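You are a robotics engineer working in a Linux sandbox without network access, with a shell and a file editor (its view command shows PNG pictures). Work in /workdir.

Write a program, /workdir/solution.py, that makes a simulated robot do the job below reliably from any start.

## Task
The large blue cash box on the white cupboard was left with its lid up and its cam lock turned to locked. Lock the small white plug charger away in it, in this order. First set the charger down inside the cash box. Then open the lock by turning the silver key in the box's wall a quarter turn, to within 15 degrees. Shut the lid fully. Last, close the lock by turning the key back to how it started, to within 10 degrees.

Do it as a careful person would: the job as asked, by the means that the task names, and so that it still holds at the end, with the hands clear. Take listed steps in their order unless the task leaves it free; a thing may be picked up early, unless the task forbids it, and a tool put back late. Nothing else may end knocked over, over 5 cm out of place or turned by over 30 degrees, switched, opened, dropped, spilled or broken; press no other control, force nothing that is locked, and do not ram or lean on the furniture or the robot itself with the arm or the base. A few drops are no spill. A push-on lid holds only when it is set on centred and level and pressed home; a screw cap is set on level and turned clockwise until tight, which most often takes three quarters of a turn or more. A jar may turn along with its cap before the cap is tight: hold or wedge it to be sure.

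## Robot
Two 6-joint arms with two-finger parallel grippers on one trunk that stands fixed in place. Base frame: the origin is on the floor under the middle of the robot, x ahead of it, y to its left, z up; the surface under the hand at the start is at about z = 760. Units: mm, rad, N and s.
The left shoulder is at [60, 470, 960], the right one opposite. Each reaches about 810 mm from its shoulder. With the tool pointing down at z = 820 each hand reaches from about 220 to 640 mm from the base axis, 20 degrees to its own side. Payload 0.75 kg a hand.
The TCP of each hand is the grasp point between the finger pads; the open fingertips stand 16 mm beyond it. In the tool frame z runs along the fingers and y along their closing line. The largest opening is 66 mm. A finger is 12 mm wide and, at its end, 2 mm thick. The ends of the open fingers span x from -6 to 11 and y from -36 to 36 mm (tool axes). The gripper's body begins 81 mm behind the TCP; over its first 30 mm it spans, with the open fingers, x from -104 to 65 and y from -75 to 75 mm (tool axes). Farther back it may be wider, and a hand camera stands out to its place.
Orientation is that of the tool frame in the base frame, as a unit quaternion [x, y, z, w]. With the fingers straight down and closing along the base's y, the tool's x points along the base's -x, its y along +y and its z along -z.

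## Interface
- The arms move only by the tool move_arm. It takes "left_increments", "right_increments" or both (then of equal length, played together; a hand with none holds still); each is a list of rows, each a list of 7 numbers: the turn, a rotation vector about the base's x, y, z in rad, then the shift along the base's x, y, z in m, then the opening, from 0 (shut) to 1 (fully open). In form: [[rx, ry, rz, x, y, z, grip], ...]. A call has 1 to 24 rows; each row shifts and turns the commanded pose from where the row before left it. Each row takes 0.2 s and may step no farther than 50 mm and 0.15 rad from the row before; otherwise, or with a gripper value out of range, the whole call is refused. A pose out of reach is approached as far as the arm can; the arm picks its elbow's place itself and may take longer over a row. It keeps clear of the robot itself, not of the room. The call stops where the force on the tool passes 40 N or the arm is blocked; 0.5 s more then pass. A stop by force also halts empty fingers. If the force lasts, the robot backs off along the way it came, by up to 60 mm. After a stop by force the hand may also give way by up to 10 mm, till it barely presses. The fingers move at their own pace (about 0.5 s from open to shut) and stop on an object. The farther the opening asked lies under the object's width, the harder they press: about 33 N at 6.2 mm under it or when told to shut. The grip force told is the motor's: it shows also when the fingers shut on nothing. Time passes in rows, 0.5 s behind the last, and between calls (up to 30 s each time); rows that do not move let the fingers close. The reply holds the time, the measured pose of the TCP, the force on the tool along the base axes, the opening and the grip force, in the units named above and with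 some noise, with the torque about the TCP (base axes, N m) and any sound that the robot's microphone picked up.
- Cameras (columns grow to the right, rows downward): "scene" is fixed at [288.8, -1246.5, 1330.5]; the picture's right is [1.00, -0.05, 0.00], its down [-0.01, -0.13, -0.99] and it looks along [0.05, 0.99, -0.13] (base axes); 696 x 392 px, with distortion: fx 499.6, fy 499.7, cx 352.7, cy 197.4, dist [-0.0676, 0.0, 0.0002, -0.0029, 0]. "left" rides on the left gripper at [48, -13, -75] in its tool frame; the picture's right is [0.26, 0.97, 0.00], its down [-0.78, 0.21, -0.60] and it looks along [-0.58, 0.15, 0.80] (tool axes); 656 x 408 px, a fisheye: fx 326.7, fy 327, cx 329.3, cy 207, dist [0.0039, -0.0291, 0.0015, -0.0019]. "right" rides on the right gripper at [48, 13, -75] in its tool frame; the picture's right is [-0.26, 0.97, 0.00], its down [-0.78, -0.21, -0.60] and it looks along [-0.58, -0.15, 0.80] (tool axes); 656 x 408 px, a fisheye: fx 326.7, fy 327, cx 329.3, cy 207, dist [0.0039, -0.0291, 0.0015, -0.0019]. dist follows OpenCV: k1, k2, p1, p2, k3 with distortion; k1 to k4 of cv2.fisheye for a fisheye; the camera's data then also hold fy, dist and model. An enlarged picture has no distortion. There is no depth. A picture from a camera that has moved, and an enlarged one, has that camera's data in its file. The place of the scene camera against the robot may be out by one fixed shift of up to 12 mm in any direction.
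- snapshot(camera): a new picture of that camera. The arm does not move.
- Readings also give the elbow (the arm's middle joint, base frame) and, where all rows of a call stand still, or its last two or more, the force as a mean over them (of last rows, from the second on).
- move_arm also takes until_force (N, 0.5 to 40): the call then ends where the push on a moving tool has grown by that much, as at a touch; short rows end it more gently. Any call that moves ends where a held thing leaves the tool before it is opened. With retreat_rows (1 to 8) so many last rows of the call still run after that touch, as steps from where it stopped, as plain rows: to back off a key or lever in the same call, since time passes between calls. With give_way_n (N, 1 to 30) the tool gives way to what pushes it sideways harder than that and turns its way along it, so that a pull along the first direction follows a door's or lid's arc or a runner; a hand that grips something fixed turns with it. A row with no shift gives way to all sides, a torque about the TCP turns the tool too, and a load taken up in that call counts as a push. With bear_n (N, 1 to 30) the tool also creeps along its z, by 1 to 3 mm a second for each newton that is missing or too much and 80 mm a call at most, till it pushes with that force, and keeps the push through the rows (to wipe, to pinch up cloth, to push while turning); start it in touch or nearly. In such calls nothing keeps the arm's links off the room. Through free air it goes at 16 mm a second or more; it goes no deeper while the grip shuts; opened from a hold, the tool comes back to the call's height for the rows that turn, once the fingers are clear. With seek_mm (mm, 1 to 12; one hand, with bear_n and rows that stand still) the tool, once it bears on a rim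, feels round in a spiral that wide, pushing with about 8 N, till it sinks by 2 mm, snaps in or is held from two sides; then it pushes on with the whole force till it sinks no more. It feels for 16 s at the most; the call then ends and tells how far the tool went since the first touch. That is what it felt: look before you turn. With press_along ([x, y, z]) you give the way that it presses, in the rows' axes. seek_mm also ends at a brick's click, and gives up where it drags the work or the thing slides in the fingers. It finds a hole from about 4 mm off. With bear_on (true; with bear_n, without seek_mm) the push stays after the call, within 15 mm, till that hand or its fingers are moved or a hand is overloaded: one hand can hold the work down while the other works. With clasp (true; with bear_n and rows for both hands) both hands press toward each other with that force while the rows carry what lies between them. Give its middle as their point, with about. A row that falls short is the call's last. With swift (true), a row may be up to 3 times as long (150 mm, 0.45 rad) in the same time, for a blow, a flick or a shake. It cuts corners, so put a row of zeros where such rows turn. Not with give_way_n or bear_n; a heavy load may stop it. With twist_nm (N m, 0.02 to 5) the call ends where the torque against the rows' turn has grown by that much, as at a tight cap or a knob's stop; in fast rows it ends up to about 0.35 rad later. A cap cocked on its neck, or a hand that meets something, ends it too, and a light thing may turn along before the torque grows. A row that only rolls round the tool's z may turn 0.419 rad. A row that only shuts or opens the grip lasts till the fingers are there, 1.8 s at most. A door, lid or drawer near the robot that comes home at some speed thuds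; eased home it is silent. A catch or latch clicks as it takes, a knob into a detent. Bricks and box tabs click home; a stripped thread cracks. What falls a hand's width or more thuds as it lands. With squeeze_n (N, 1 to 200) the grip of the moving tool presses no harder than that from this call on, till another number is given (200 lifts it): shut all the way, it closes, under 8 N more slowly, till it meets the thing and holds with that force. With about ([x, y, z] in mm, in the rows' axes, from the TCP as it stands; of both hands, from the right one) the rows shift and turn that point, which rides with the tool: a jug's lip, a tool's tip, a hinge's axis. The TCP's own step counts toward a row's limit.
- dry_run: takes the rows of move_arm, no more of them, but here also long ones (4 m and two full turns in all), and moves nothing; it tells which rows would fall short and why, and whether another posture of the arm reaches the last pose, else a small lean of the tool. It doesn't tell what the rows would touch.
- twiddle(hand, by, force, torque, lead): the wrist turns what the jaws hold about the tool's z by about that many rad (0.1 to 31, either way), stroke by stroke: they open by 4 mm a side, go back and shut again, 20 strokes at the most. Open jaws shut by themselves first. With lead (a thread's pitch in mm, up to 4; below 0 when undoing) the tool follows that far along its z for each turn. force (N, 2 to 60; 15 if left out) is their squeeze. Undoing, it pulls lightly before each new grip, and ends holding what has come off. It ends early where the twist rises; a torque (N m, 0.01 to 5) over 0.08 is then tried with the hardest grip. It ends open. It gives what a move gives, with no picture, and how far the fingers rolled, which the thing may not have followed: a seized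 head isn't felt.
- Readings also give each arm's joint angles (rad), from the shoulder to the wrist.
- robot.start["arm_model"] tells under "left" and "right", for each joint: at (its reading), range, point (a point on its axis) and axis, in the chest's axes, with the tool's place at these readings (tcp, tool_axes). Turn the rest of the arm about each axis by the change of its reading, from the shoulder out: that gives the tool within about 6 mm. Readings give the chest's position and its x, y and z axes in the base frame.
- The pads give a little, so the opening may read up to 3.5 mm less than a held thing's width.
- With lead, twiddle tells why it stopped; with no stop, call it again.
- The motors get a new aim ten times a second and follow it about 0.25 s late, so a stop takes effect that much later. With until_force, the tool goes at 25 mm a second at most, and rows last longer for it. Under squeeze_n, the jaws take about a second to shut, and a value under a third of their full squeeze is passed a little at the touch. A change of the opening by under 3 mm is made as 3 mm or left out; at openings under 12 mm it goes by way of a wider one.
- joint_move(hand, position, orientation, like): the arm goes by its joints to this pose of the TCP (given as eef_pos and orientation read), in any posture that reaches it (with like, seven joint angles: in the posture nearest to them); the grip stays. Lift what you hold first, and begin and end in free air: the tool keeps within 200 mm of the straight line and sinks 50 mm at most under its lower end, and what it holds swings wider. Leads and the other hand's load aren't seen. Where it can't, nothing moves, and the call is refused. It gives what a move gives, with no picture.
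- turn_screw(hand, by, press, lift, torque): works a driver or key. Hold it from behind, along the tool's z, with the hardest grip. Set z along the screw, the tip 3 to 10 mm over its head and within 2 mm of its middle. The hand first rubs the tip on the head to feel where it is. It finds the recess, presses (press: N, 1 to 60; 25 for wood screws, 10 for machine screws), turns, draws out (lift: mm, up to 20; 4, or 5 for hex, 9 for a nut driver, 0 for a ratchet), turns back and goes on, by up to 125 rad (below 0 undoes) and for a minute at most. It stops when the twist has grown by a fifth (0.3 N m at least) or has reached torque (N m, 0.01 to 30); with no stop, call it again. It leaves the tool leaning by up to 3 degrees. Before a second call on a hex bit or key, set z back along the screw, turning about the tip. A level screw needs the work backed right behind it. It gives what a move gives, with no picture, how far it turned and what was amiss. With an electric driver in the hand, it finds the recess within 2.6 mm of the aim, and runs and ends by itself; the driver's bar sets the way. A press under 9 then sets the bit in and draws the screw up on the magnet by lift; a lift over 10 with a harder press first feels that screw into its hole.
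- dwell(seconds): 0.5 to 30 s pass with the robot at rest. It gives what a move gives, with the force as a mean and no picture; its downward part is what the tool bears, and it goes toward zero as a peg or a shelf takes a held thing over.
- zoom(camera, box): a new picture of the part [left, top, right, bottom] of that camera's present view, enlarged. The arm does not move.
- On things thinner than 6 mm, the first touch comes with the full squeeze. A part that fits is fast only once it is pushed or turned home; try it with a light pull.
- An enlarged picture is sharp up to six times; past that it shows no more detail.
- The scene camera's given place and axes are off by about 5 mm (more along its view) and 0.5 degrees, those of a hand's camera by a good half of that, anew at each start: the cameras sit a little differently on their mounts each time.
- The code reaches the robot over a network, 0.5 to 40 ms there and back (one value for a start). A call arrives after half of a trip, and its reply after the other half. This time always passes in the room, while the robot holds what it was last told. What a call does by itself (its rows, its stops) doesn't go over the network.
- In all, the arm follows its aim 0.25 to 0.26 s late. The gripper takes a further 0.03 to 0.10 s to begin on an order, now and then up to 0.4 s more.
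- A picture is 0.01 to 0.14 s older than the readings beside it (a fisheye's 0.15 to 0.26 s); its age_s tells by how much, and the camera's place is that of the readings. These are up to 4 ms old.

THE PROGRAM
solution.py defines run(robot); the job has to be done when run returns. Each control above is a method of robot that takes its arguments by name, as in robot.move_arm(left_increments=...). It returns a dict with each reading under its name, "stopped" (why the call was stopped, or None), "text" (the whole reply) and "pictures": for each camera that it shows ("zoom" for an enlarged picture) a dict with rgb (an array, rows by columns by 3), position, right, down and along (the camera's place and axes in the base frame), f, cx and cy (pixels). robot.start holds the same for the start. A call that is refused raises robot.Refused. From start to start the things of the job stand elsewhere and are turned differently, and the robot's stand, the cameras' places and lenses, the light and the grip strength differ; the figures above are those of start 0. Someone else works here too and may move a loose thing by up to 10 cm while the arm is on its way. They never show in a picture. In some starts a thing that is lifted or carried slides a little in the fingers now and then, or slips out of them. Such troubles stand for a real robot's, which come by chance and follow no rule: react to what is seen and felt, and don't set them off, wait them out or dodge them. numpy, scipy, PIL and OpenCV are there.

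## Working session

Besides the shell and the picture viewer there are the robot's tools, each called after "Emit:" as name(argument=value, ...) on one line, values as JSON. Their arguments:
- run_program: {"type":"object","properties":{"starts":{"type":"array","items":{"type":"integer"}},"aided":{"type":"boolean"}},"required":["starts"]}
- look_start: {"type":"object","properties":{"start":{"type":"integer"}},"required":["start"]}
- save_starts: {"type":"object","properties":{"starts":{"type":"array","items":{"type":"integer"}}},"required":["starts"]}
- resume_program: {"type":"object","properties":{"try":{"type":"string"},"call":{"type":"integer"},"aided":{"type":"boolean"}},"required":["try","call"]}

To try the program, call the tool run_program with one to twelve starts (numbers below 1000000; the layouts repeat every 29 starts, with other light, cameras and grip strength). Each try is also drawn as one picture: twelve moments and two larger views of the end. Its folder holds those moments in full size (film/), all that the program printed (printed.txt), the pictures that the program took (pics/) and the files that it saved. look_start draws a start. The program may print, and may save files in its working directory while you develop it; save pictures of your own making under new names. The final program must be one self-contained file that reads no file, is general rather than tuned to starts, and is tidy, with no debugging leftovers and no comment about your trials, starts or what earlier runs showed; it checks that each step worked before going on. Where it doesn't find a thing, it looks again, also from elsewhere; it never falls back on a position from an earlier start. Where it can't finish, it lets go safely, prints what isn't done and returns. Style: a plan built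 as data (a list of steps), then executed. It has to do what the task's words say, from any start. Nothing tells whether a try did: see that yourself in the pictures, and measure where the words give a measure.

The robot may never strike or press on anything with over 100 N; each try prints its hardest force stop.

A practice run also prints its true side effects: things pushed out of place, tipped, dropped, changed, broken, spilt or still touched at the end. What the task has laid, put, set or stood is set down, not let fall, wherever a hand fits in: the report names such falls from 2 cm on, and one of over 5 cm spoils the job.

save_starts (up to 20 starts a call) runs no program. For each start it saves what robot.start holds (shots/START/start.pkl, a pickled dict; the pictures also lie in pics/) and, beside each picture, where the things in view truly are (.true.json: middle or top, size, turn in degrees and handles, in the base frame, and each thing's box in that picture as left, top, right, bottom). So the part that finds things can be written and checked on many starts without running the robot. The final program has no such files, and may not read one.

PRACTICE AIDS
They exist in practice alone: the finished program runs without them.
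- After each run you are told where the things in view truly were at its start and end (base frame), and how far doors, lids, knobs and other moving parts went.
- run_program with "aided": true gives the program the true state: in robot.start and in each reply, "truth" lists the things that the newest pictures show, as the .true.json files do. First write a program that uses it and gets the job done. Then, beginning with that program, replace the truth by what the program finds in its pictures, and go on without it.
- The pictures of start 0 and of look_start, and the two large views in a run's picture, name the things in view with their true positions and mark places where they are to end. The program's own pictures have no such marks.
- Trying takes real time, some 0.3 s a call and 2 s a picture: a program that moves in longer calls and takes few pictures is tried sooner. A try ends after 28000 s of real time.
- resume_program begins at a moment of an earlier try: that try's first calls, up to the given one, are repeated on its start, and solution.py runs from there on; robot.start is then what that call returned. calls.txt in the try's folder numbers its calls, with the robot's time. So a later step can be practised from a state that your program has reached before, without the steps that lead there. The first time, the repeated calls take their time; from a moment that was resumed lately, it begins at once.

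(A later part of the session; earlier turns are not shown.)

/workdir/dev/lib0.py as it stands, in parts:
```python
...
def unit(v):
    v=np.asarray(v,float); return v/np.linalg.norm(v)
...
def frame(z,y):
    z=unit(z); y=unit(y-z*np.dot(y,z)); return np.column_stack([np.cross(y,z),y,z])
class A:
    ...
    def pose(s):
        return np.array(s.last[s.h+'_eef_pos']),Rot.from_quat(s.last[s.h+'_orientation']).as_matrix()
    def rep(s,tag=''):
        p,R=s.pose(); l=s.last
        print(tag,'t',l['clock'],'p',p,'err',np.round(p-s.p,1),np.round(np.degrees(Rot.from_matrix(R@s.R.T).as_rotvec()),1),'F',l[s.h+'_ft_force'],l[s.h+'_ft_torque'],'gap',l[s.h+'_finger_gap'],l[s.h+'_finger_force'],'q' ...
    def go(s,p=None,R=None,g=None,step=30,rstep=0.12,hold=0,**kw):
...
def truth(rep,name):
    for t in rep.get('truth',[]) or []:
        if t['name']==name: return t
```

```bash
cd /workdir; cat runs/004_start0/printed.txt | cut -c1-230 | head -30; ls runs/004_start0/pics/*.png
```

```text
b t 4.7 p [ 340.9  224.6 1022.1] err [0.1 1.3 2.5] [-0.2  0.2  0.2] F [1.4, 0.3, 5.6] [-0.06, 0.26, -0.14] gap 66.0 0.1 q [1.237, -0.077, 0.0, 2.344, -1.564, 1.182, 2.229] None []
b t 5.8 p [357.6 223.4 959. ] err [-2.6 -0.4  4.3] [-0.1 -0.4  0.3] F [-1.2, -2.3, 5.5] [0.02, -0.19, 0.28] gap 32.9 0.1 q [1.182, 0.131, 0.0, 2.386, -1.717, 1.171, 2.505] None []
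c t 7.3 p [388.  227.8 946.3] err [-3.2  3.  -0.6] [ 0.7 -0.1  0.2] F [-5.6, 7.9, 5.0] [0.05, -0.21, 0.25] gap 32.9 0.2 q [1.077, 0.192, 0.0, 2.356, -1.819, 1.115, 2.538] None []
shut t 8.8 p [388.7 225.9 946.1] err [-2.5  1.1 -0.8] [ 0.8 -0.1 -0.3] F [-4.1, 4.2, 3.6] [-0.01, -0.04, -0.21] gap 2.3 33.0 q [1.075, 0.194, 0.0, 2.356, -1.829, 1.11, 2.536] None []
   key (0.1, [420.0, 236.0, 945.0], [411.0, 236.0, 948.0]) lid 82.8
15 t 10.0 p [389.2 225.7 946.3] err [-2.1  1.4 -0.6] [-0.2  0.  -0.3] F [-3.4, 10.6, 4.5] [-0.23, 0.16, -0.6] gap 2.3 33.5 q [1.093, 0.22, 0.0, 2.314, -1.758, 1.155, 2.262] None []
   key (13.3, [420.0, 236.0, 945.0], [411.0, 236.0, 948.0]) lid 82.7
30 t 11.1 p [389.5 225.4 946.4] err [-1.8  1.6 -0.3] [ 0.2  0.1 -0.3] F [-3.0, 10.2, 4.5] [-0.23, 0.21, -0.63] gap 2.3 33.0 q [1.108, 0.258, 0.0, 2.274, -1.705, 1.218, 1.983] None []
   key (28.9, [420.0, 236.0, 945.0], [411.0, 235.0, 948.0]) lid 82.7
45 t 12.2 p [389.8 225.4 946.3] err [-1.5  2.  -0.1] [-0.4  0.1 -0.5] F [-3.1, 9.5, 6.5] [-0.27, 0.54, -0.35] gap 2.1 33.0 q [1.121, 0.298, 0.0, 2.244, -1.682, 1.281, 1.74] None []
   key (43.7, [420.0, 236.0, 945.0], [411.0, 234.0, 947.0]) lid 82.6
60 t 13.4 p [389.9 225.3 946.1] err [-1.4  2.2  0.1] [-0.2  0.  -0.8] F [0.7, 8.3, 5.7] [-0.33, 0.4, -0.43] gap 2.1 33.2 q [1.129, 0.344, 0.0, 2.222, -1.681, 1.353, 1.508] None []
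   key (59.1, [420.0, 236.0, 945.0], [411.0, 234.0, 946.0]) lid 82.5
75 t 14.5 p [389.9 225.1 945.9] err [-1.4  2.2  0.4] [-0.4  0.1 -0.9] F [-0.8, 8.1, 6.1] [-0.3, 0.34, -0.24] gap 1.8 33.0 q [1.136, 0.387, 0.0, 2.206, -1.693, 1.419, 1.286] None []
   key (74.3, [420.0, 236.0, 945.0], [411.0, 234.0, 946.0]) lid 82.5
90 t 15.6 p [389.9 225.  945.6] err [-1.4  2.2  0.6] [-0.6  0.2 -0.9] F [-1.0, 7.3, 5.8] [-0.34, 0.21, 0.03] gap 2.1 33.1 q [1.138, 0.431, 0.0, 2.199, -1.719, 1.482, 1.072] None []
   key (89.3, [420.0, 236.0, 945.0], [411.0, 233.0, 945.0]) lid 82.4
100 t 16.6 p [390.  225.2 944.6] err [-1.3  2.3 -0.1] [-1.6  0.2 -0.8] F [-0.7, 7.0, 4.1] [-0.65, 0.32, 0.0] gap 3.5 33.3 q [1.138, 0.456, 0.0, 2.197, -1.738, 1.518, 0.944] None []
   key (90.0, [420.0, 236.0, 945.0], [411.0, 233.0, 945.0]) lid 81.6
110 t 17.5 p [389.8 225.5 944.1] err [-1.5  2.6 -0.2] [-2.5  0.5 -0.4] F [-5.1, 7.2, 4.6] [-0.96, 0.53, -0.11] gap 6.0 32.6 q [1.136, 0.476, 0.0, 2.197, -1.756, 1.55, 0.812] None []
   key (90.0, [420.0, 236.0, 945.0], [410.0, 233.0, 945.0]) lid -0.0
120 t 18.4 p [390.2 225.  944.2] err [-1.1  1.9  0.2] [-2.8  0.7 -0.4] F [-0.6, -0.8, 3.4] [-0.9, 0.57, 0.09] gap 9.2 33.0 q [1.133, 0.494, 0.0, 2.204, -1.789, 1.576, 0.672] None []
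   key (90.0, [420.0, 235.0, 945.0], [411.0, 232.0, 945.0]) lid -0.0
90 t 20.0 p [390.3 225.8 945.2] err [-1.   3.   0.2] [ 1.1 -0.4 -0.5] F [-2.2, 5.4, 3.3] [-0.03, -0.48, 0.05] gap 1.8 32.7 q [1.136, 0.443, 0.0, 2.194, -1.723, 1.503, 1.056] None []
   key (90.0, [420.0, 235.0, 945.0], [411.0, 232.0, 945.0]) lid -0.0
60 t 21.5 p [390.6 225.2 944.9] err [-0.7  2.1 -1.1] [ 2.2 -0.3  0.2] F [-1.6, -3.4, 2.0] [0.32, -0.04, 0.13] gap 2.1 33.5 q [1.131, 0.367, 0.0, 2.204, -1.672, 1.379, 1.475] None []
   key (63.0, [420.0, 234.0, 945.0], [411.0, 232.0, 946.0]) lid -0.0
30 t 23.0 p [389.9 224.5 944. ] err [-1.4  0.7 -2.7] [ 2.4 -0.2 -0.2] F [-0.4, -6.5, 0.7] [0.25, 0.09, 0.11] gap 2.3 33.0 q [1.112, 0.278, 0.0, 2.265, -1.705, 1.236, 1.958] None []
   key (32.6, [420.0, 234.0, 945.0], [411.0, 233.0, 947.0]) lid -0.0
15 t 24.1 p [389.8 223.7 943.8] err [-1.5 -0.6 -3.1] [ 2.1 -0.4 -0.5] F [1.7, -7.8, 0.2] [0.25, -0.21, -0.15] gap 2.3 33.5 q [1.096, 0.241, 0.0, 2.304, -1.758, 1.171, 2.232] None []
runs/004_start0/pics/000_left.png
runs/004_start0/pics/000_right.png
runs/004_start0/pics/000_scene.png
runs/004_start0/pics/005_left.png
runs/004_start0/pics/007_left.png
runs/004_start0/pics/008_zoom.png
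runs/004_start0/pics/010_scene.png
runs/004_start0/pics/011_left.png
runs/004_start0/pics/012_zoom.png
runs/004_start0/pics/014_scene.png
runs/004_start0/pics/016_scene.png
runs/004_start0/pics/018_scene.png
runs/004_start0/pics/020_scene.png
runs/004_start0/pics/022_scene.png
runs/004_start0/pics/024_scene.png
runs/004_start0/pics/025_zoom.png
runs/004_start0/pics/027_scene.png
runs/004_start0/pics/029_scene.png
runs/004_start0/pics/031_scene.png
runs/004_start0/pics/032_zoom.png
runs/004_start0/pics/034_scene.png
runs/004_start0/pics/035_zoom.png
runs/004_start0/pics/037_scene.png
runs/004_start0/pics/039_scene.png
runs/004_start0/pics/041_scene.png
runs/004_start0/pics/043_scene.png
runs/004_start0/pics/045_scene.png
runs/004_start0/pics/047_scene.png
runs/004_start0/pics/049_scene.png
runs/004_start0/pics/051_scene.png
runs/004_start0/pics/053_scene.png
```

View /workdir/runs/004_start0/film.png

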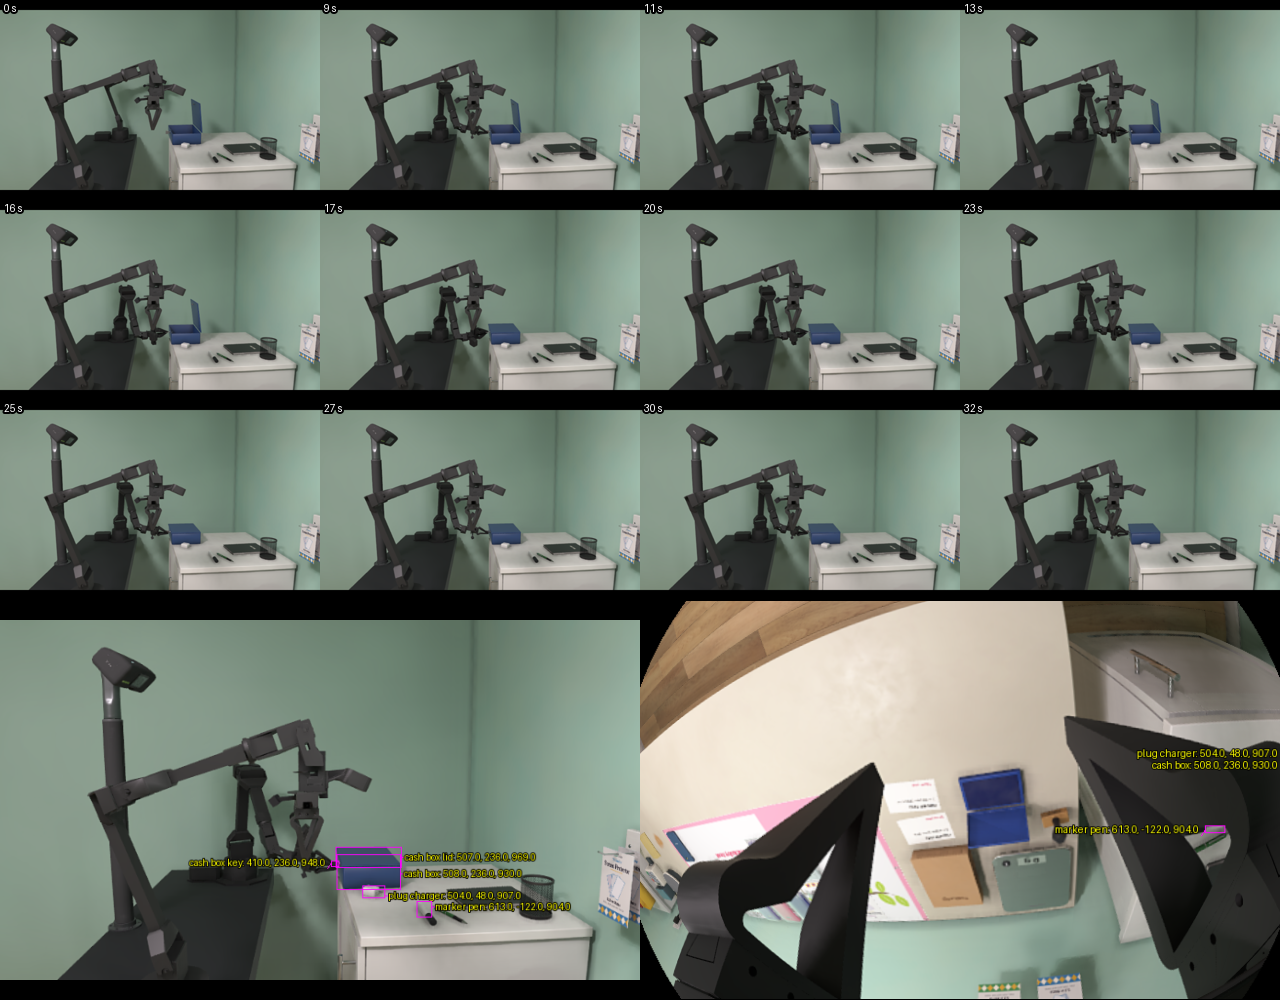

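```bash
cd /workdir; cat dev/lib0.py - > solution.py <<'E'
def run(robot):
    R=A(robot,'right'); cam=robot.start['pictures']['scene']
    P=np.array([400,-400,1130.])
    v=unit(P+[0,0,60]-cam['position'])
    dn=unit(np.array([0,0,-1])+v*v[2])
    d=P+[0,0,95]-cam['position']; u=cam['cx']+cam['f']*(d@cam['right'])/(d@cam['along']); w=cam['cy']+cam['f']*(d@cam['down'])/(d@cam['along'])
    box=[int(u-85),int(w-85),int(u+85),int(w+85)]
    out=[]
    for y in (v,np.cross(v,dn)):
        for g in (1,0):
            R.go(P,frame(dn,y),g=g,hold=3); R.rep()
            z=robot.zoom(camera='scene',box=box)['pictures']['zoom']
            out.append((z,R.pose()))
            robot.snapshot(camera='right')
    pickle.dump(out,open('grip.pkl','wb'))
E
```

```text
(no output)
```

Emit:
run_program(starts=[0])

```text
start 0: the program ran to its end; ended at 10 s after 12 calls; force stops 0; side effects: none; picture: runs/005_start0/film.png
truly, at the start (base frame, mm): plug charger middle [504.0, 48.0, 907.0], turned -38.0 degrees; cash box key middle [411.0, 225.0, 948.0], turned to 0.0 degrees (shut 0.0, open 90.0); cash box lid middle [595.0, 231.0, 1060.0], turned to 85.0 degrees (shut 0.0, open 105.0); cash box middle [509.0, 228.0, 930.0], turned -88.0 degrees
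truly, at the end (base frame, mm): plug charger middle [504.0, 48.0, 907.0], turned -38.0 degrees; cash box key middle [411.0, 225.0, 948.0], turned to 0.0 degrees (shut 0.0, open 90.0); cash box lid middle [595.0, 231.0, 1060.0], turned to 85.0 degrees (shut 0.0, open 105.0); marker cap middle [613.0, -175.0, 904.0], turned -180.0 degrees; cash box middle [509.0, 228.0, 930.0], turned -88.0 degrees; ink pad lid middle [633.0, -510.0, 805.0], turned to 110.0 degrees (shut 0.0, open 115.0); ink pad middle [579.0, -510.0, 767.0], turned -90.0 degrees; marker pen middle [613.0, -122.0, 904.0], turned 180.0 degrees; rubber stamp middle [660.0, -400.0, 796.0], turned -82.0 degrees; pen middle [672.0, -140.0, 900.0], turned -70.0 degrees
truly, parts that move: cash box key turns from 0 (shut) to 90 (open) degrees: 0 at the start, 0 to 0 on the way, 0 at the end; cash box lid turns from 0 (shut) to 105 (open) degrees: 85 at the start, 85 to 85 on the way, 85 at the end; ink pad lid turns from 0 (shut) to 115 (open) degrees: 110 at the start, 110 to 110 on the way, 110 at the end
 t 2.2 p [ 397.3 -400.9 1128.9] err [-2.7 -0.9 -1.1] [ 0.1 -0.3  0. ] F [-13.0, -5.2, -10.2] [0.22, -0.27, 0.13] gap 66.0 0.1 q [0.288, 0.012, 0.0, 1.335, -0.154, 1.855, 0.377] None []
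 t 3.9 p [ 397.5 -400.3 1129.5] err [-2.5 -0.3 -0.5] [-0.2 -0.1  0.2] F [-12.3, -4.5, -10.4] [0.12, -0.34, 0.07] gap 0.0 26.1 q [0.291, 0.014, 0.0, 1.33, -0.159, 1.861, 0.377] None []
 t 7.8 p [ 398.2 -399.5 1130. ] err [-1.8  0.5  0. ] [ 0.7  0.3 -0.3] F [-8.3, -2.2, -4.5] [-0.04, -0.1, -0.05] gap 66.0 0.0 q [0.283, 0.021, 0.0, 1.319, -0.141, 1.868, -1.19] None []
 t 9.6 p [ 398.4 -399.5 1130.1] err [-1.6  0.5  0.1] [ 0.7  0.3 -0.3] F [-9.2, -3.0, -5.3] [0.19, -0.18, 0.06] gap 0.0 25.7 q [0.283, 0.021, 0.0, 1.318, -0.141, 1.868, -1.19] None []
```

```bash
cd /workdir; ls runs/005_start0; cat > dev/gripview.py <<'E'
import pickle,numpy as np,cv2
out=pickle.load(open('runs/005_start0/grip.pkl','rb'))
ims=[]
for i,(z,(p,R)) in enumerate(out):
    ax=0 if i<2 else 1
    s=2.4
    A,B=np.meshgrid(np.arange(-130,130,1/s),np.arange(-250,40,1/s))
    P=p+A[...,None]*R[:,ax]+B[...,None]*R[:,2]-z['position']
    u=z['cx']+z['f']*(P@z['right'])/(P@z['along']); v=z['cy']+z['f']*(P@z['down'])/(P@z['along'])
    im=cv2.remap(z['rgb'][...,::-1].copy(),u.astype('f4'),v.astype('f4'),1)
    im=(255*(im/255.)**.6).astype('u1')
    for a in range(-120,130,20):
        cv2.line(im,(int((a+130)*s),0),(int((a+130)*s),999),(0,200,255) if a else (0,0,255),1); cv2.putText(im,str(a),(int((a+130)*s)-12,690),0,.35,(0,0,0),1)
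    for b in range(-240,40,20):
        cv2.line(im,(0,int((b+250)*s)),(999,int((b+250)*s)),(0,200,255) if b else (0,0,255),1); cv2.putText(im,str(b),(0,int((b+250)*s)),0,.35,(0,0,0),1)
    ims.append(im)
cv2.imwrite('dev/grip.png',np.vstack([np.hstack(ims[:2]),np.hstack(ims[2:])]))
E
python3 dev/gripview.py
```

```text
calls.txt
film
film.png
grip.pkl
pics
printed.txt
solution.py
```

View /workdir/dev/grip.png

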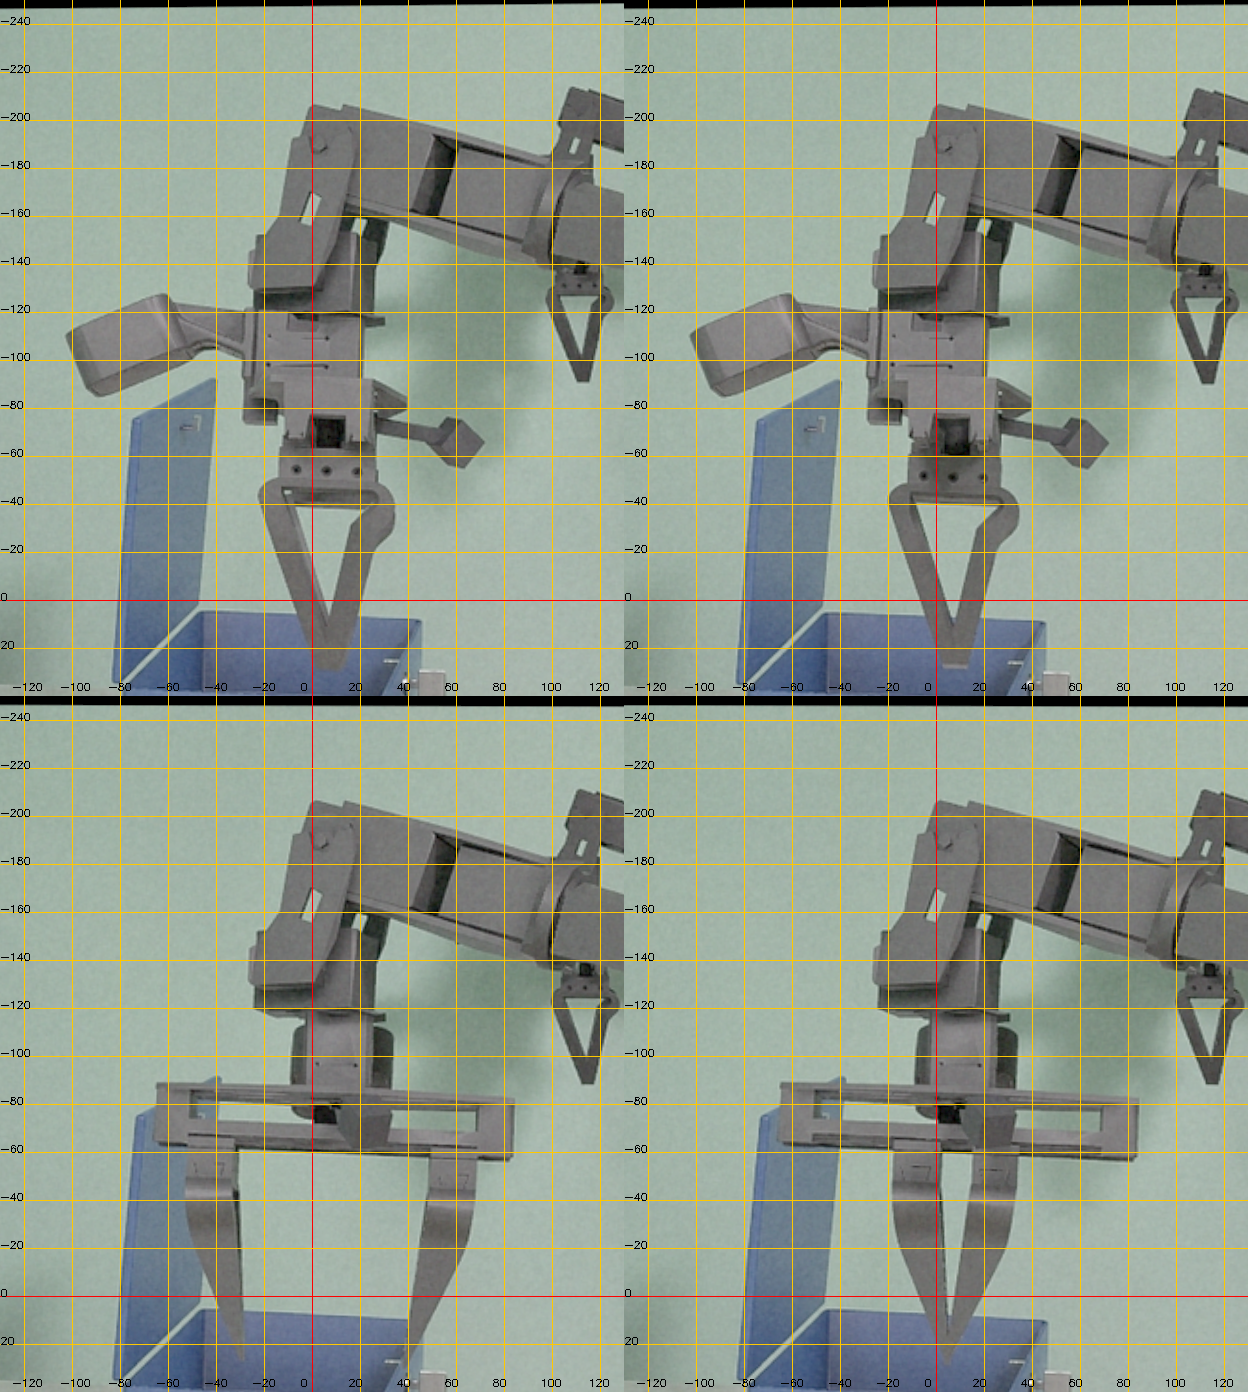

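```bash
cd /workdir; cat dev/lib0.py - > solution.py <<'E'
def st(r,tag):
    k,l=[truth(r,n) for n in ('cash box key','cash box lid')]
    print(tag,'key',k and (k['now'],k['pivot']),'lid',l and (l['now'],l['pivot']), r['left_eef_pos'], r['left_ft_force'])
    return k['now']
def run(robot):
    L=A(robot,'left')
    k=truth(robot.start,'cash box key'); ax=unit(k['axis']); H=np.array(k['handles'][0]); side=np.cross([0,0,1],ax)
    L.go([330,300,1200],g=0)
    R0=frame(ax+np.array([0,0,-1.2])-.3*side,side)
    T=H-R0[:,2]*16-ax*4
    L.go(T+side*30+[0,0,90],R0)
    for h in range(36,-10,-4):
        L.go(T+side*30+[0,0,h+25]); L.go(T+side*30+[0,0,h],step=10)
        a=st(L.go(T-side*30+[0,0,h],step=3),h)
        L.go(T-side*30+[0,0,h+25])
        if a>45: break
E
```

```text
(no output)
```

Emit:
run_program(starts=[0,11,16,24,15,21], aided=true)

```text
start 0: the program ran to its end; ended at 93 s after 50 calls; force stops 0; side effects: cash box key is still touched; picture: runs/006_start0/film.png
truly, at the start (base frame, mm): plug charger middle [504.0, 48.0, 907.0], turned -38.0 degrees; cash box key middle [411.0, 225.0, 948.0], turned to 0.0 degrees (shut 0.0, open 90.0); cash box lid middle [595.0, 231.0, 1060.0], turned to 85.0 degrees (shut 0.0, open 105.0); cash box middle [509.0, 228.0, 930.0], turned -88.0 degrees
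truly, at the end (base frame, mm): plug charger middle [504.0, 48.0, 907.0], turned -38.0 degrees; cash box key middle [411.0, 202.0, 948.0], turned to 0.1 degrees (shut 0.0, open 90.0); cash box lid middle [507.0, 214.0, 975.0], turned to 3.5 degrees (shut 0.0, open 105.0); cash box middle [508.0, 214.0, 930.0], turned -83.0 degrees; marker pen middle [613.0, -122.0, 904.0], turned 180.0 degrees; pen middle [672.0, -140.0, 900.0], turned -70.0 degrees; marker cap middle [613.0, -175.0, 904.0], turned -180.0 degrees
truly, parts that move: cash box key turns from 0 (shut) to 90 (open) degrees: 0 at the start, 0 to 0.1 on the way, 0.1 at the end; cash box lid turns from 0 (shut) to 105 (open) degrees: 85 at the start, 3.5 to 85 on the way, 3.5 at the end
36 key (0.0, [420.0, 225.0, 945.0]) lid (85.0, [601.0, 231.0, 967.0]) [382.7, 200.1, 990.7] [-5.2, 11.3, -2.1]
32 key (0.0, [420.0, 225.0, 945.0]) lid (85.0, [601.0, 231.0, 967.0]) [382.9, 200.9, 987.2] [-5.4, 10.2, -1.8]
28 key (0.0, [420.0, 225.0, 945.0]) lid (85.0, [601.0, 231.0, 967.0]) [383.0, 200.0, 983.0] [-5.3, 10.4, -1.6]
24 key (0.0, [420.0, 225.0, 945.0]) lid (85.0, [601.0, 231.0, 967.0]) [383.6, 200.8, 979.5] [-5.1, 10.0, -1.9]
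20 key (0.0, [420.0, 225.0, 945.0]) lid (85.0, [601.0, 231.0, 967.0]) [383.1, 200.6, 975.6] [-5.1, 10.6, -1.4]
16 key (0.0, [419.0, 207.0, 945.0]) lid (3.5, [599.0, 226.0, 967.0]) [385.4, 203.7, 971.4] [-5.7, 12.7, -1.8]
12 key (0.0, [419.0, 206.0, 945.0]) lid (3.5, [599.0, 225.0, 967.0]) [384.6, 202.8, 968.4] [-6.8, 12.3, -1.3]
8 key (0.1, [419.0, 206.0, 945.0]) lid (3.5, [599.0, 225.0, 967.0]) [384.4, 202.8, 965.1] [-7.7, 13.3, 0.7]
4 key (0.1, [419.0, 205.0, 945.0]) lid (3.5, [599.0, 225.0, 967.0]) [385.0, 202.9, 961.1] [-7.8, 13.1, -0.3]
0 key (0.1, [420.0, 204.0, 945.0]) lid (3.5, [599.0, 225.0, 967.0]) [385.0, 202.1, 957.1] [-8.1, 12.7, 0.4]
-4 key (0.1, [420.0, 203.0, 945.0]) lid (3.5, [599.0, 225.0, 967.0]) [384.9, 202.3, 953.3] [-6.5, 12.3, -0.4]
-8 key (0.1, [420.0, 203.0, 945.0]) lid (3.5, [599.0, 225.0, 967.0]) [384.9, 202.5, 949.4] [-7.1, 11.6, -0.4]

start 11: the program ran to its end; ended at 97 s after 50 calls; force stops 0; side effects: cash box key is still touched; picture: runs/006_start11/film.png
truly, at the start (base frame, mm): plug charger middle [513.0, -110.0, 907.0], turned 67.0 degrees; cash box top [533.0, 180.0, 898.0], turned -91.0 degrees; cash box key middle [426.0, 182.0, 948.0], turned to -0.0 degrees (shut 0.0, open 90.0); cash box lid middle [610.0, 178.0, 1060.0], turned to 85.0 degrees (shut 0.0, open 105.0); cash box middle [524.0, 180.0, 930.0], turned -91.0 degrees
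truly, at the end (base frame, mm): plug charger middle [513.0, -110.0, 907.0], turned 67.0 degrees; cash box key middle [428.0, 154.0, 948.0], turned to 0.1 degrees (shut 0.0, open 90.0); cash box lid middle [525.0, 162.0, 975.0], turned to 3.5 degrees (shut 0.0, open 105.0); cash box middle [526.0, 162.0, 930.0], turned -85.0 degrees; marker pen middle [613.0, -122.0, 904.0], turned 180.0 degrees; marker cap middle [613.0, -175.0, 904.0], turned -180.0 degrees; pen middle [672.0, -140.0, 900.0], turned -70.0 degrees
truly, parts that move: cash box key turns from 0 (shut) to 90 (open) degrees: -0 at the start, -0 to 0.1 on the way, 0.1 at the end; cash box lid turns from 0 (shut) to 105 (open) degrees: 85 at the start, 3.5 to 85 on the way, 3.5 at the end; packing cupboard door turns from 0 (shut) to 108 (open) degrees: 0 at the start, 0 to 0 on the way, 0 at the end
36 key (-0.0, [435.0, 182.0, 945.0]) lid (85.0, [616.0, 178.0, 967.0]) [395.9, 157.2, 990.3] [-7.0, 11.1, -2.7]
32 key (-0.0, [435.0, 182.0, 945.0]) lid (85.0, [616.0, 178.0, 967.0]) [395.3, 157.6, 985.1] [-7.1, 11.7, -2.9]
28 key (-0.0, [435.0, 182.0, 945.0]) lid (85.0, [616.0, 178.0, 967.0]) [394.0, 155.8, 982.3] [-6.9, 12.2, -2.3]
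24 key (-0.0, [435.0, 182.0, 945.0]) lid (85.0, [616.0, 178.0, 967.0]) [393.6, 154.9, 978.3] [-6.3, 11.7, -3.0]
20 key (0.0, [435.0, 163.0, 945.0]) lid (3.5, [616.0, 172.0, 967.0]) [393.7, 157.9, 974.2] [-7.1, 15.6, -2.9]
16 key (0.0, [435.0, 162.0, 945.0]) lid (3.5, [616.0, 172.0, 967.0]) [393.3, 157.5, 971.6] [-7.1, 14.2, -1.5]
12 key (0.0, [436.0, 160.0, 945.0]) lid (3.5, [616.0, 171.0, 967.0]) [391.8, 155.8, 968.1] [-7.0, 15.2, -0.9]
8 key (0.1, [436.0, 158.0, 945.0]) lid (3.5, [617.0, 171.0, 967.0]) [390.3, 153.7, 964.5] [-8.3, 15.3, 0.9]
4 key (0.1, [437.0, 156.0, 945.0]) lid (3.5, [618.0, 170.0, 967.0]) [388.8, 152.0, 959.2] [-8.0, 13.9, -1.0]
0 key (0.1, [437.0, 156.0, 945.0]) lid (3.5, [618.0, 170.0, 967.0]) [387.3, 150.8, 955.9] [-7.3, 13.3, -1.4]
-4 key (0.1, [437.0, 156.0, 945.0]) lid (3.5, [618.0, 170.0, 967.0]) [386.7, 150.1, 951.6] [-6.9, 13.6, -0.5]
-8 key (0.1, [437.0, 155.0, 945.0]) lid (3.5, [618.0, 170.0, 967.0]) [385.9, 149.5, 948.2] [-6.8, 13.9, -1.1]

start 16: the program ran to its end; ended at 94 s after 50 calls; force stops 0; side effects: none; picture: runs/006_start16/film.png
truly, at the start (base frame, mm): plug charger middle [492.0, -81.0, 907.0], turned -150.0 degrees; cash box key middle [444.0, 224.0, 948.0], turned to -0.0 degrees (shut 0.0, open 90.0); cash box lid middle [628.0, 216.0, 1060.0], turned to 85.0 degrees (shut 0.0, open 105.0); cash box middle [542.0, 220.0, 930.0], turned -92.0 degrees
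truly, at the end (base frame, mm): plug charger middle [492.0, -81.0, 907.0], turned -150.0 degrees; cash box top [552.0, 202.0, 898.0], turned -86.0 degrees; cash box lid middle [542.0, 202.0, 975.0], turned to 3.5 degrees (shut 0.0, open 105.0); cash box middle [542.0, 202.0, 930.0], turned -86.0 degrees; marker pen middle [613.0, -72.0, 904.0], turned 180.0 degrees; marker cap middle [613.0, -125.0, 904.0], turned -180.0 degrees; pen middle [672.0, -90.0, 900.0], turned -70.0 degrees; order book middle [832.0, 35.0, 901.0], turned -87.0 degrees
truly, parts that move: cash box key turns from 0 (shut) to 90 (open) degrees: -0 at the start, -0 to 0.1 on the way, 0.1 at the end; cash box lid turns from 0 (shut) to 105 (open) degrees: 85 at the start, 3.5 to 85 on the way, 3.5 at the end; packing cupboard door turns from 0 (shut) to 108 (open) degrees: 0 at the start, 0 to 0 on the way, 0 at the end
36 key (-0.0, [453.0, 224.0, 945.0]) lid (85.0, [634.0, 216.0, 967.0]) [413.9, 201.5, 990.3] [-7.6, 10.6, -2.3]
32 key (-0.0, [453.0, 224.0, 945.0]) lid (85.0, [634.0, 216.0, 967.0]) [414.4, 200.9, 987.0] [-8.5, 10.2, -2.1]
28 key (-0.0, [453.0, 224.0, 945.0]) lid (85.0, [634.0, 216.0, 967.0]) [415.4, 202.3, 983.2] [-8.7, 10.4, -1.6]
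24 key (-0.0, [453.0, 224.0, 945.0]) lid (85.0, [634.0, 216.0, 967.0]) [414.9, 202.1, 979.6] [-8.4, 10.0, -1.9]
20 key (-0.0, [453.0, 224.0, 945.0]) lid (85.0, [634.0, 216.0, 967.0]) [416.1, 201.4, 975.5] [-7.4, 10.6, -2.1]
16 key (0.0, [452.0, 201.0, 945.0]) lid (3.5, [633.0, 209.0, 967.0]) [418.2, 204.7, 971.3] [-8.2, 12.7, -1.2]
12 key (0.0, [452.0, 201.0, 945.0]) lid (3.5, [633.0, 209.0, 967.0]) [417.1, 205.3, 965.8] [-8.2, 13.2, -1.1]
8 key (0.0, [453.0, 200.0, 945.0]) lid (3.5, [634.0, 208.0, 967.0]) [417.5, 204.4, 963.8] [-9.0, 13.4, -0.5]
4 key (0.0, [453.0, 199.0, 945.0]) lid (3.5, [634.0, 208.0, 967.0]) [418.0, 204.1, 960.5] [-9.8, 13.2, 0.3]
0 key (0.0, [454.0, 198.0, 945.0]) lid (3.5, [634.0, 208.0, 967.0]) [418.4, 203.5, 957.1] [-10.6, 13.3, 1.3]
-4 key (0.1, [454.0, 197.0, 945.0]) lid (3.5, [634.0, 208.0, 967.0]) [417.6, 204.0, 952.8] [-9.7, 13.6, 0.0]
-8 key (0.1, [454.0, 196.0, 945.0]) lid (3.5, [635.0, 208.0, 967.0]) [419.6, 203.7, 949.0] [-9.0, 12.8, 0.1]

start 24: the program ran to its end; ended at 93 s after 50 calls; force stops 0; side effects: none; picture: runs/006_start24/film.png
truly, at the start (base frame, mm): plug charger middle [434.0, -13.0, 907.0], turned -104.0 degrees; cash box key middle [411.0, 180.0, 948.0], turned to 0.0 degrees (shut 0.0, open 90.0); cash box lid middle [595.0, 180.0, 1060.0], turned to 85.0 degrees (shut 0.0, open 105.0); cash box middle [509.0, 180.0, 930.0], turned -90.0 degrees
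truly, at the end (base frame, mm): plug charger middle [434.0, -13.0, 907.0], turned -104.0 degrees; cash box key middle [412.0, 150.0, 948.0], turned to 0.0 degrees (shut 0.0, open 90.0); cash box lid middle [509.0, 160.0, 975.0], turned to 3.5 degrees (shut 0.0, open 105.0); cash box middle [509.0, 160.0, 930.0], turned -84.0 degrees; marker pen middle [563.0, -122.0, 904.0], turned 180.0 degrees; pen middle [622.0, -140.0, 900.0], turned -70.0 degrees; marker cap middle [563.0, -175.0, 904.0], turned -180.0 degrees; order book middle [782.0, -15.0, 901.0], turned -87.0 degrees
truly, parts that move: cash box key turns from 0 (shut) to 90 (open) degrees: 0 at the start, 0 to 0 on the way, 0 at the end; cash box lid turns from 0 (shut) to 105 (open) degrees: 85 at the start, 3.5 to 85 on the way, 3.5 at the end
36 key (0.0, [420.0, 180.0, 945.0]) lid (85.0, [601.0, 180.0, 967.0]) [382.1, 155.5, 990.7] [-5.1, 10.9, -2.6]
32 key (0.0, [420.0, 180.0, 945.0]) lid (85.0, [601.0, 180.0, 967.0]) [383.2, 156.2, 987.4] [-6.1, 10.7, -2.1]
28 key (0.0, [420.0, 180.0, 945.0]) lid (85.0, [601.0, 180.0, 967.0]) [382.6, 156.3, 983.5] [-5.2, 10.3, -1.5]
24 key (0.0, [420.0, 180.0, 945.0]) lid (85.0, [601.0, 180.0, 967.0]) [381.9, 156.3, 978.5] [-5.7, 10.8, -1.9]
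20 key (0.0, [420.0, 180.0, 945.0]) lid (85.0, [601.0, 180.0, 967.0]) [382.4, 156.5, 975.5] [-5.0, 10.3, -1.9]
16 key (0.0, [420.0, 180.0, 945.0]) lid (85.0, [601.0, 180.0, 967.0]) [382.0, 155.8, 971.5] [-6.0, 11.8, -1.5]
12 key (0.0, [420.0, 180.0, 945.0]) lid (85.0, [601.0, 180.0, 967.0]) [381.9, 156.7, 967.6] [-5.0, 10.3, -0.9]
8 key (0.0, [421.0, 151.0, 945.0]) lid (3.5, [601.0, 171.0, 967.0]) [383.1, 159.4, 963.4] [-7.1, 13.6, -1.3]
4 key (0.0, [421.0, 151.0, 945.0]) lid (3.5, [601.0, 171.0, 967.0]) [381.8, 156.4, 960.7] [-4.6, 10.3, -1.4]
0 key (0.0, [421.0, 151.0, 945.0]) lid (3.5, [601.0, 171.0, 967.0]) [381.5, 157.2, 956.7] [-5.1, 11.1, -2.3]
-4 key (0.0, [421.0, 151.0, 945.0]) lid (3.5, [601.0, 171.0, 967.0]) [382.3, 156.3, 952.8] [-6.7, 11.2, -1.5]
-8 key (0.0, [421.0, 151.0, 945.0]) lid (3.5, [601.0, 171.0, 967.0]) [381.7, 156.3, 949.7] [-5.4, 11.0, -1.1]

start 15: the program ran to its end; ended at 93 s after 50 calls; force stops 0; side effects: cash box key is still touched; picture: runs/006_start15/film.png
truly, at the start (base frame, mm): plug charger middle [506.0, -42.0, 907.0], turned 135.0 degrees; cash box key middle [446.0, 221.0, 948.0], turned to -0.0 degrees (shut 0.0, open 90.0); cash box lid middle [628.0, 245.0, 1060.0], turned to 85.0 degrees (shut 0.0, open 105.0); cash box middle [543.0, 234.0, 930.0], turned -82.0 degrees
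truly, at the end (base frame, mm): plug charger middle [506.0, -42.0, 907.0], turned 135.0 degrees; cash box key middle [454.0, 189.0, 948.0], turned to 0.0 degrees (shut 0.0, open 90.0); cash box lid middle [548.0, 214.0, 975.0], turned to 3.5 degrees (shut 0.0, open 105.0); cash box middle [548.0, 214.0, 930.0], turned -75.0 degrees; marker pen middle [563.0, -72.0, 904.0], turned 180.0 degrees; pen middle [622.0, -90.0, 900.0], turned -70.0 degrees; marker cap middle [563.0, -125.0, 904.0], turned -180.0 degrees; order book middle [782.0, 35.0, 901.0], turned -87.0 degrees
truly, parts that move: cash box key turns from 0 (shut) to 90 (open) degrees: -0 at the start, -0 to -0 on the way, 0 at the end; cash box lid turns from 0 (shut) to 105 (open) degrees: 85 at the start, 3.5 to 85 on the way, 3.5 at the end; packing cupboard door turns from 0 (shut) to 108 (open) degrees: 0 at the start, 0 to 0 on the way, 0 at the end
36 key (-0.0, [455.0, 222.0, 945.0]) lid (85.0, [634.0, 246.0, 967.0]) [420.6, 193.2, 990.5] [-8.9, 11.9, -2.3]
32 key (-0.0, [455.0, 222.0, 945.0]) lid (85.0, [634.0, 246.0, 967.0]) [421.5, 192.4, 986.8] [-9.1, 11.8, -1.8]
28 key (-0.0, [455.0, 222.0, 945.0]) lid (85.0, [634.0, 246.0, 967.0]) [421.2, 191.8, 984.1] [-7.7, 11.3, -2.7]
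24 key (-0.0, [455.0, 222.0, 945.0]) lid (85.0, [634.0, 246.0, 967.0]) [421.9, 191.5, 979.5] [-7.4, 11.6, -1.7]
20 key (-0.0, [455.0, 222.0, 945.0]) lid (85.0, [634.0, 246.0, 967.0]) [422.1, 190.6, 976.0] [-8.6, 11.6, -1.9]
16 key (-0.0, [455.0, 222.0, 945.0]) lid (85.0, [634.0, 246.0, 967.0]) [422.3, 190.6, 972.6] [-8.1, 11.2, -1.6]
12 key (0.0, [460.0, 196.0, 945.0]) lid (3.5, [636.0, 238.0, 967.0]) [423.4, 192.3, 967.4] [-8.7, 14.3, -1.2]
8 key (0.0, [461.0, 195.0, 945.0]) lid (3.5, [636.0, 238.0, 967.0]) [423.4, 191.4, 963.7] [-9.2, 14.0, -1.6]
4 key (0.0, [461.0, 194.0, 945.0]) lid (3.5, [637.0, 238.0, 967.0]) [423.4, 190.2, 960.9] [-10.9, 12.4, 0.5]
0 key (0.0, [462.0, 193.0, 945.0]) lid (3.5, [637.0, 237.0, 967.0]) [423.2, 189.1, 957.1] [-11.1, 14.0, 1.3]
-4 key (0.0, [462.0, 192.0, 945.0]) lid (3.5, [637.0, 237.0, 967.0]) [423.2, 188.0, 954.0] [-8.8, 14.4, 0.8]
-8 key (0.0, [462.0, 192.0, 945.0]) lid (3.5, [638.0, 237.0, 967.0]) [423.7, 188.1, 949.6] [-10.6, 14.0, -0.4]

start 21: the program ran to its end; ended at 96 s after 50 calls; force stops 0; side effects: none; picture: runs/006_start21/film.png
truly, at the start (base frame, mm): plug charger middle [492.0, -69.0, 907.0], turned -20.0 degrees; cash box key middle [449.0, 204.0, 948.0], turned to 0.0 degrees (shut 0.0, open 90.0); cash box lid middle [631.0, 235.0, 1060.0], turned to 85.0 degrees (shut 0.0, open 105.0); cash box middle [546.0, 221.0, 930.0], turned -80.0 degrees
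truly, at the end (base frame, mm): plug charger middle [492.0, -69.0, 907.0], turned -20.0 degrees; cash box top [559.0, 209.0, 898.0], turned -75.0 degrees; cash box key middle [456.0, 181.0, 948.0], turned to 0.4 degrees (shut 0.0, open 90.0); cash box lid middle [550.0, 206.0, 975.0], turned to 3.5 degrees (shut 0.0, open 105.0); cash box middle [550.0, 206.0, 930.0], turned -75.0 degrees; marker pen middle [563.0, -72.0, 904.0], turned 180.0 degrees; pen middle [622.0, -90.0, 900.0], turned -70.0 degrees; marker cap middle [563.0, -125.0, 904.0], turned -180.0 degrees; order book middle [782.0, 35.0, 901.0], turned -87.0 degrees
truly, parts that move: cash box key turns from 0 (shut) to 90 (open) degrees: 0 at the start, 0 to 0.4 on the way, 0.4 at the end; cash box lid turns from 0 (shut) to 105 (open) degrees: 85 at the start, 3.5 to 85 on the way, 3.5 at the end; packing cupboard door turns from 0 (shut) to 108 (open) degrees: 0 at the start, 0 to 0 on the way, 0 at the end
36 key (0.0, [458.0, 206.0, 945.0]) lid (85.0, [637.0, 236.0, 967.0]) [426.4, 175.9, 989.6] [-7.1, 11.8, -2.0]
32 key (0.0, [458.0, 206.0, 945.0]) lid (85.0, [637.0, 236.0, 967.0]) [427.0, 176.5, 987.4] [-7.7, 11.3, -2.6]
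28 key (0.0, [458.0, 206.0, 945.0]) lid (85.0, [637.0, 236.0, 967.0]) [427.0, 177.4, 982.7] [-7.8, 11.4, -1.2]
24 key (0.0, [458.0, 206.0, 945.0]) lid (85.0, [637.0, 236.0, 967.0]) [427.7, 176.7, 979.0] [-7.4, 11.7, -1.5]
20 key (0.0, [458.0, 206.0, 945.0]) lid (85.0, [637.0, 236.0, 967.0]) [427.6, 177.8, 974.7] [-7.2, 10.3, -3.7]
16 key (0.3, [463.0, 188.0, 945.0]) lid (3.5, [638.0, 231.0, 967.0]) [430.2, 181.4, 971.2] [-8.1, 14.2, -1.1]
12 key (0.3, [463.0, 186.0, 945.0]) lid (3.5, [639.0, 230.0, 967.0]) [429.4, 179.7, 968.3] [-9.9, 12.9, -0.8]
8 key (0.3, [463.0, 186.0, 945.0]) lid (3.5, [639.0, 230.0, 967.0]) [429.4, 180.4, 963.8] [-9.7, 12.8, -1.1]
4 key (0.3, [464.0, 185.0, 945.0]) lid (3.5, [639.0, 230.0, 967.0]) [429.1, 180.1, 960.5] [-9.1, 12.9, -0.7]
0 key (0.3, [464.0, 185.0, 945.0]) lid (3.5, [639.0, 230.0, 967.0]) [429.6, 180.2, 956.7] [-11.0, 13.9, -0.3]
-4 key (0.3, [464.0, 184.0, 945.0]) lid (3.5, [639.0, 230.0, 967.0]) [429.7, 180.6, 952.6] [-8.9, 13.8, 0.7]
-8 key (0.3, [464.0, 184.0, 945.0]) lid (3.5, [639.0, 230.0, 967.0]) [430.1, 180.8, 949.3] [-10.1, 12.7, 0.2]
```

```bash
cd /workdir; cat dev/lib0.py - > solution.py <<'E'
def run(robot):
    L=A(robot,'left')
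    L.go([330,300,1200]); R0=frame([1,-.3,-.5],np.array([0,1.,0])); L.go([380,230,1060],R0)
    p0=L.pose()[0]
    def seq(tag,rows,n):
        o=[]
        for i in range(n):
            L.last=robot.move_arm(left_increments=rows); o.append(np.round(L.pose()[0]-p0,1).tolist())
        print(tag,*o)
    seq('zero',[[0]*6+[1]],5)
    seq('y+1',[[0,0,0,0,.001,0,1]],10)
    seq('y-1',[[0,0,0,0,-.001,0,1]],10)
    seq('z+1',[[0,0,0,0,0,.001,1]],10)
    seq('z-1',[[0,0,0,0,0,-.001,1]],10)
    seq('x+5',[[0,0,0,.005,0,0,1]],5)
    seq('x-5',[[0,0,0,-.005,0,0,1]],5)
    seq('y+-30',[[0,0,0,0,.03,0,1],[0,0,0,0,-.03,0,1]],5)
    o=[]
    for i in range(3):
        L.last=robot.dwell(seconds=1); o.append(np.round(L.pose()[0]-p0,1).tolist())
    print(o)
    print(robot.dry_run(left_increments=[[0,0,0,.6,0,0,1]])['text'])
E
```

```text
(no output)
```

Emit:
run_program(starts=[11], aided=true)

```text
start 11: the program ran to its end; ended at 55 s after 66 calls; force stops 0; side effects: none; picture: runs/007_start11/film.png
truly, at the start (base frame, mm): plug charger middle [513.0, -110.0, 907.0], turned 67.0 degrees; cash box top [533.0, 180.0, 898.0], turned -91.0 degrees; cash box key middle [426.0, 182.0, 948.0], turned to -0.0 degrees (shut 0.0, open 90.0); cash box lid middle [610.0, 178.0, 1060.0], turned to 85.0 degrees (shut 0.0, open 105.0); cash box middle [524.0, 180.0, 930.0], turned -91.0 degrees
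truly, at the end (base frame, mm): plug charger middle [513.0, -110.0, 907.0], turned 67.0 degrees; cash box top [533.0, 180.0, 898.0], turned -91.0 degrees; cash box key middle [426.0, 182.0, 948.0], turned to -0.0 degrees (shut 0.0, open 90.0); cash box lid middle [610.0, 178.0, 1060.0], turned to 85.0 degrees (shut 0.0, open 105.0); cash box middle [524.0, 180.0, 930.0], turned -91.0 degrees; marker pen middle [613.0, -122.0, 904.0], turned 180.0 degrees
truly, parts that move: cash box key turns from 0 (shut) to 90 (open) degrees: -0 at the start, -0 to -0 on the way, -0 at the end; cash box lid turns from 0 (shut) to 105 (open) degrees: 85 at the start, 85 to 85 on the way, 85 at the end
zero [0.3, -0.7, 0.0] [0.2, -0.7, -0.3] [0.1, -0.7, -0.5] [0.2, -0.9, -0.9] [0.1, -0.9, -1.1]
y+1 [-0.1, -1.3, -1.3] [-0.4, -0.7, -2.6] [0.4, 0.5, -3.8] [0.3, 0.7, -4.1] [1.0, 1.6, -4.7] [0.6, 2.1, -5.9] [1.9, 3.7, -6.4] [1.5, 4.2, -7.5] [1.7, 4.7, -7.8] [2.0, 6.2, -9.9]
y-1 [1.8, 6.5, -10.4] [1.8, 6.5, -10.4] [1.3, 6.1, -10.6] [1.2, 6.0, -10.5] [0.5, 4.9, -9.9] [-0.2, 4.1, -9.8] [-0.4, 3.7, -8.8] [-0.6, 2.8, -8.0] [-0.7, 2.0, -7.1] [-1.6, 1.2, -7.1]
z+1 [-1.3, 0.7, -6.6] [-1.4, 0.6, -6.4] [-1.5, 0.7, -6.7] [-1.2, 0.1, -4.9] [-1.2, 0.1, -4.8] [-1.2, -0.3, -4.4] [-1.4, -0.4, -4.5] [-0.9, -0.5, -3.3] [-0.8, -0.8, -2.3] [-0.8, -0.9, -2.2]
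z-1 [-0.8, -1.0, -1.9] [-0.1, -1.3, -1.0] [-0.1, -1.4, -0.8] [0.2, -1.8, 0.1] [0.2, -1.8, 0.0] [0.4, -1.9, 0.4] [0.6, -1.8, 0.5] [0.5, -1.7, 0.0] [0.4, -1.5, -0.3] [0.2, -1.2, -1.2]
x+5 [3.1, -0.3, -5.2] [8.0, 0.6, -7.4] [12.2, 0.1, -7.7] [17.6, 0.0, -7.6] [22.5, 0.0, -7.2]
x-5 [21.4, -1.2, -7.0] [18.3, -3.1, -8.5] [14.0, -3.9, -11.3] [8.9, -3.1, -10.2] [3.2, -4.0, -10.2]
y+-30 [-1.4, 2.6, -6.4] [-0.8, 3.2, -7.9] [-1.6, 4.0, -7.6] [-0.8, 1.7, -6.3] [-1.3, 2.2, -8.0]
[[-1.5, 1.0, -7.6], [-1.3, 0.7, -7.2], [-1.2, 0.8, -6.9]]
left hand would fall short: row 1 (row 1: the arm is stretched; short by 201.0 mm and 0.0 rad; no clear posture reaches the last pose from here)
```

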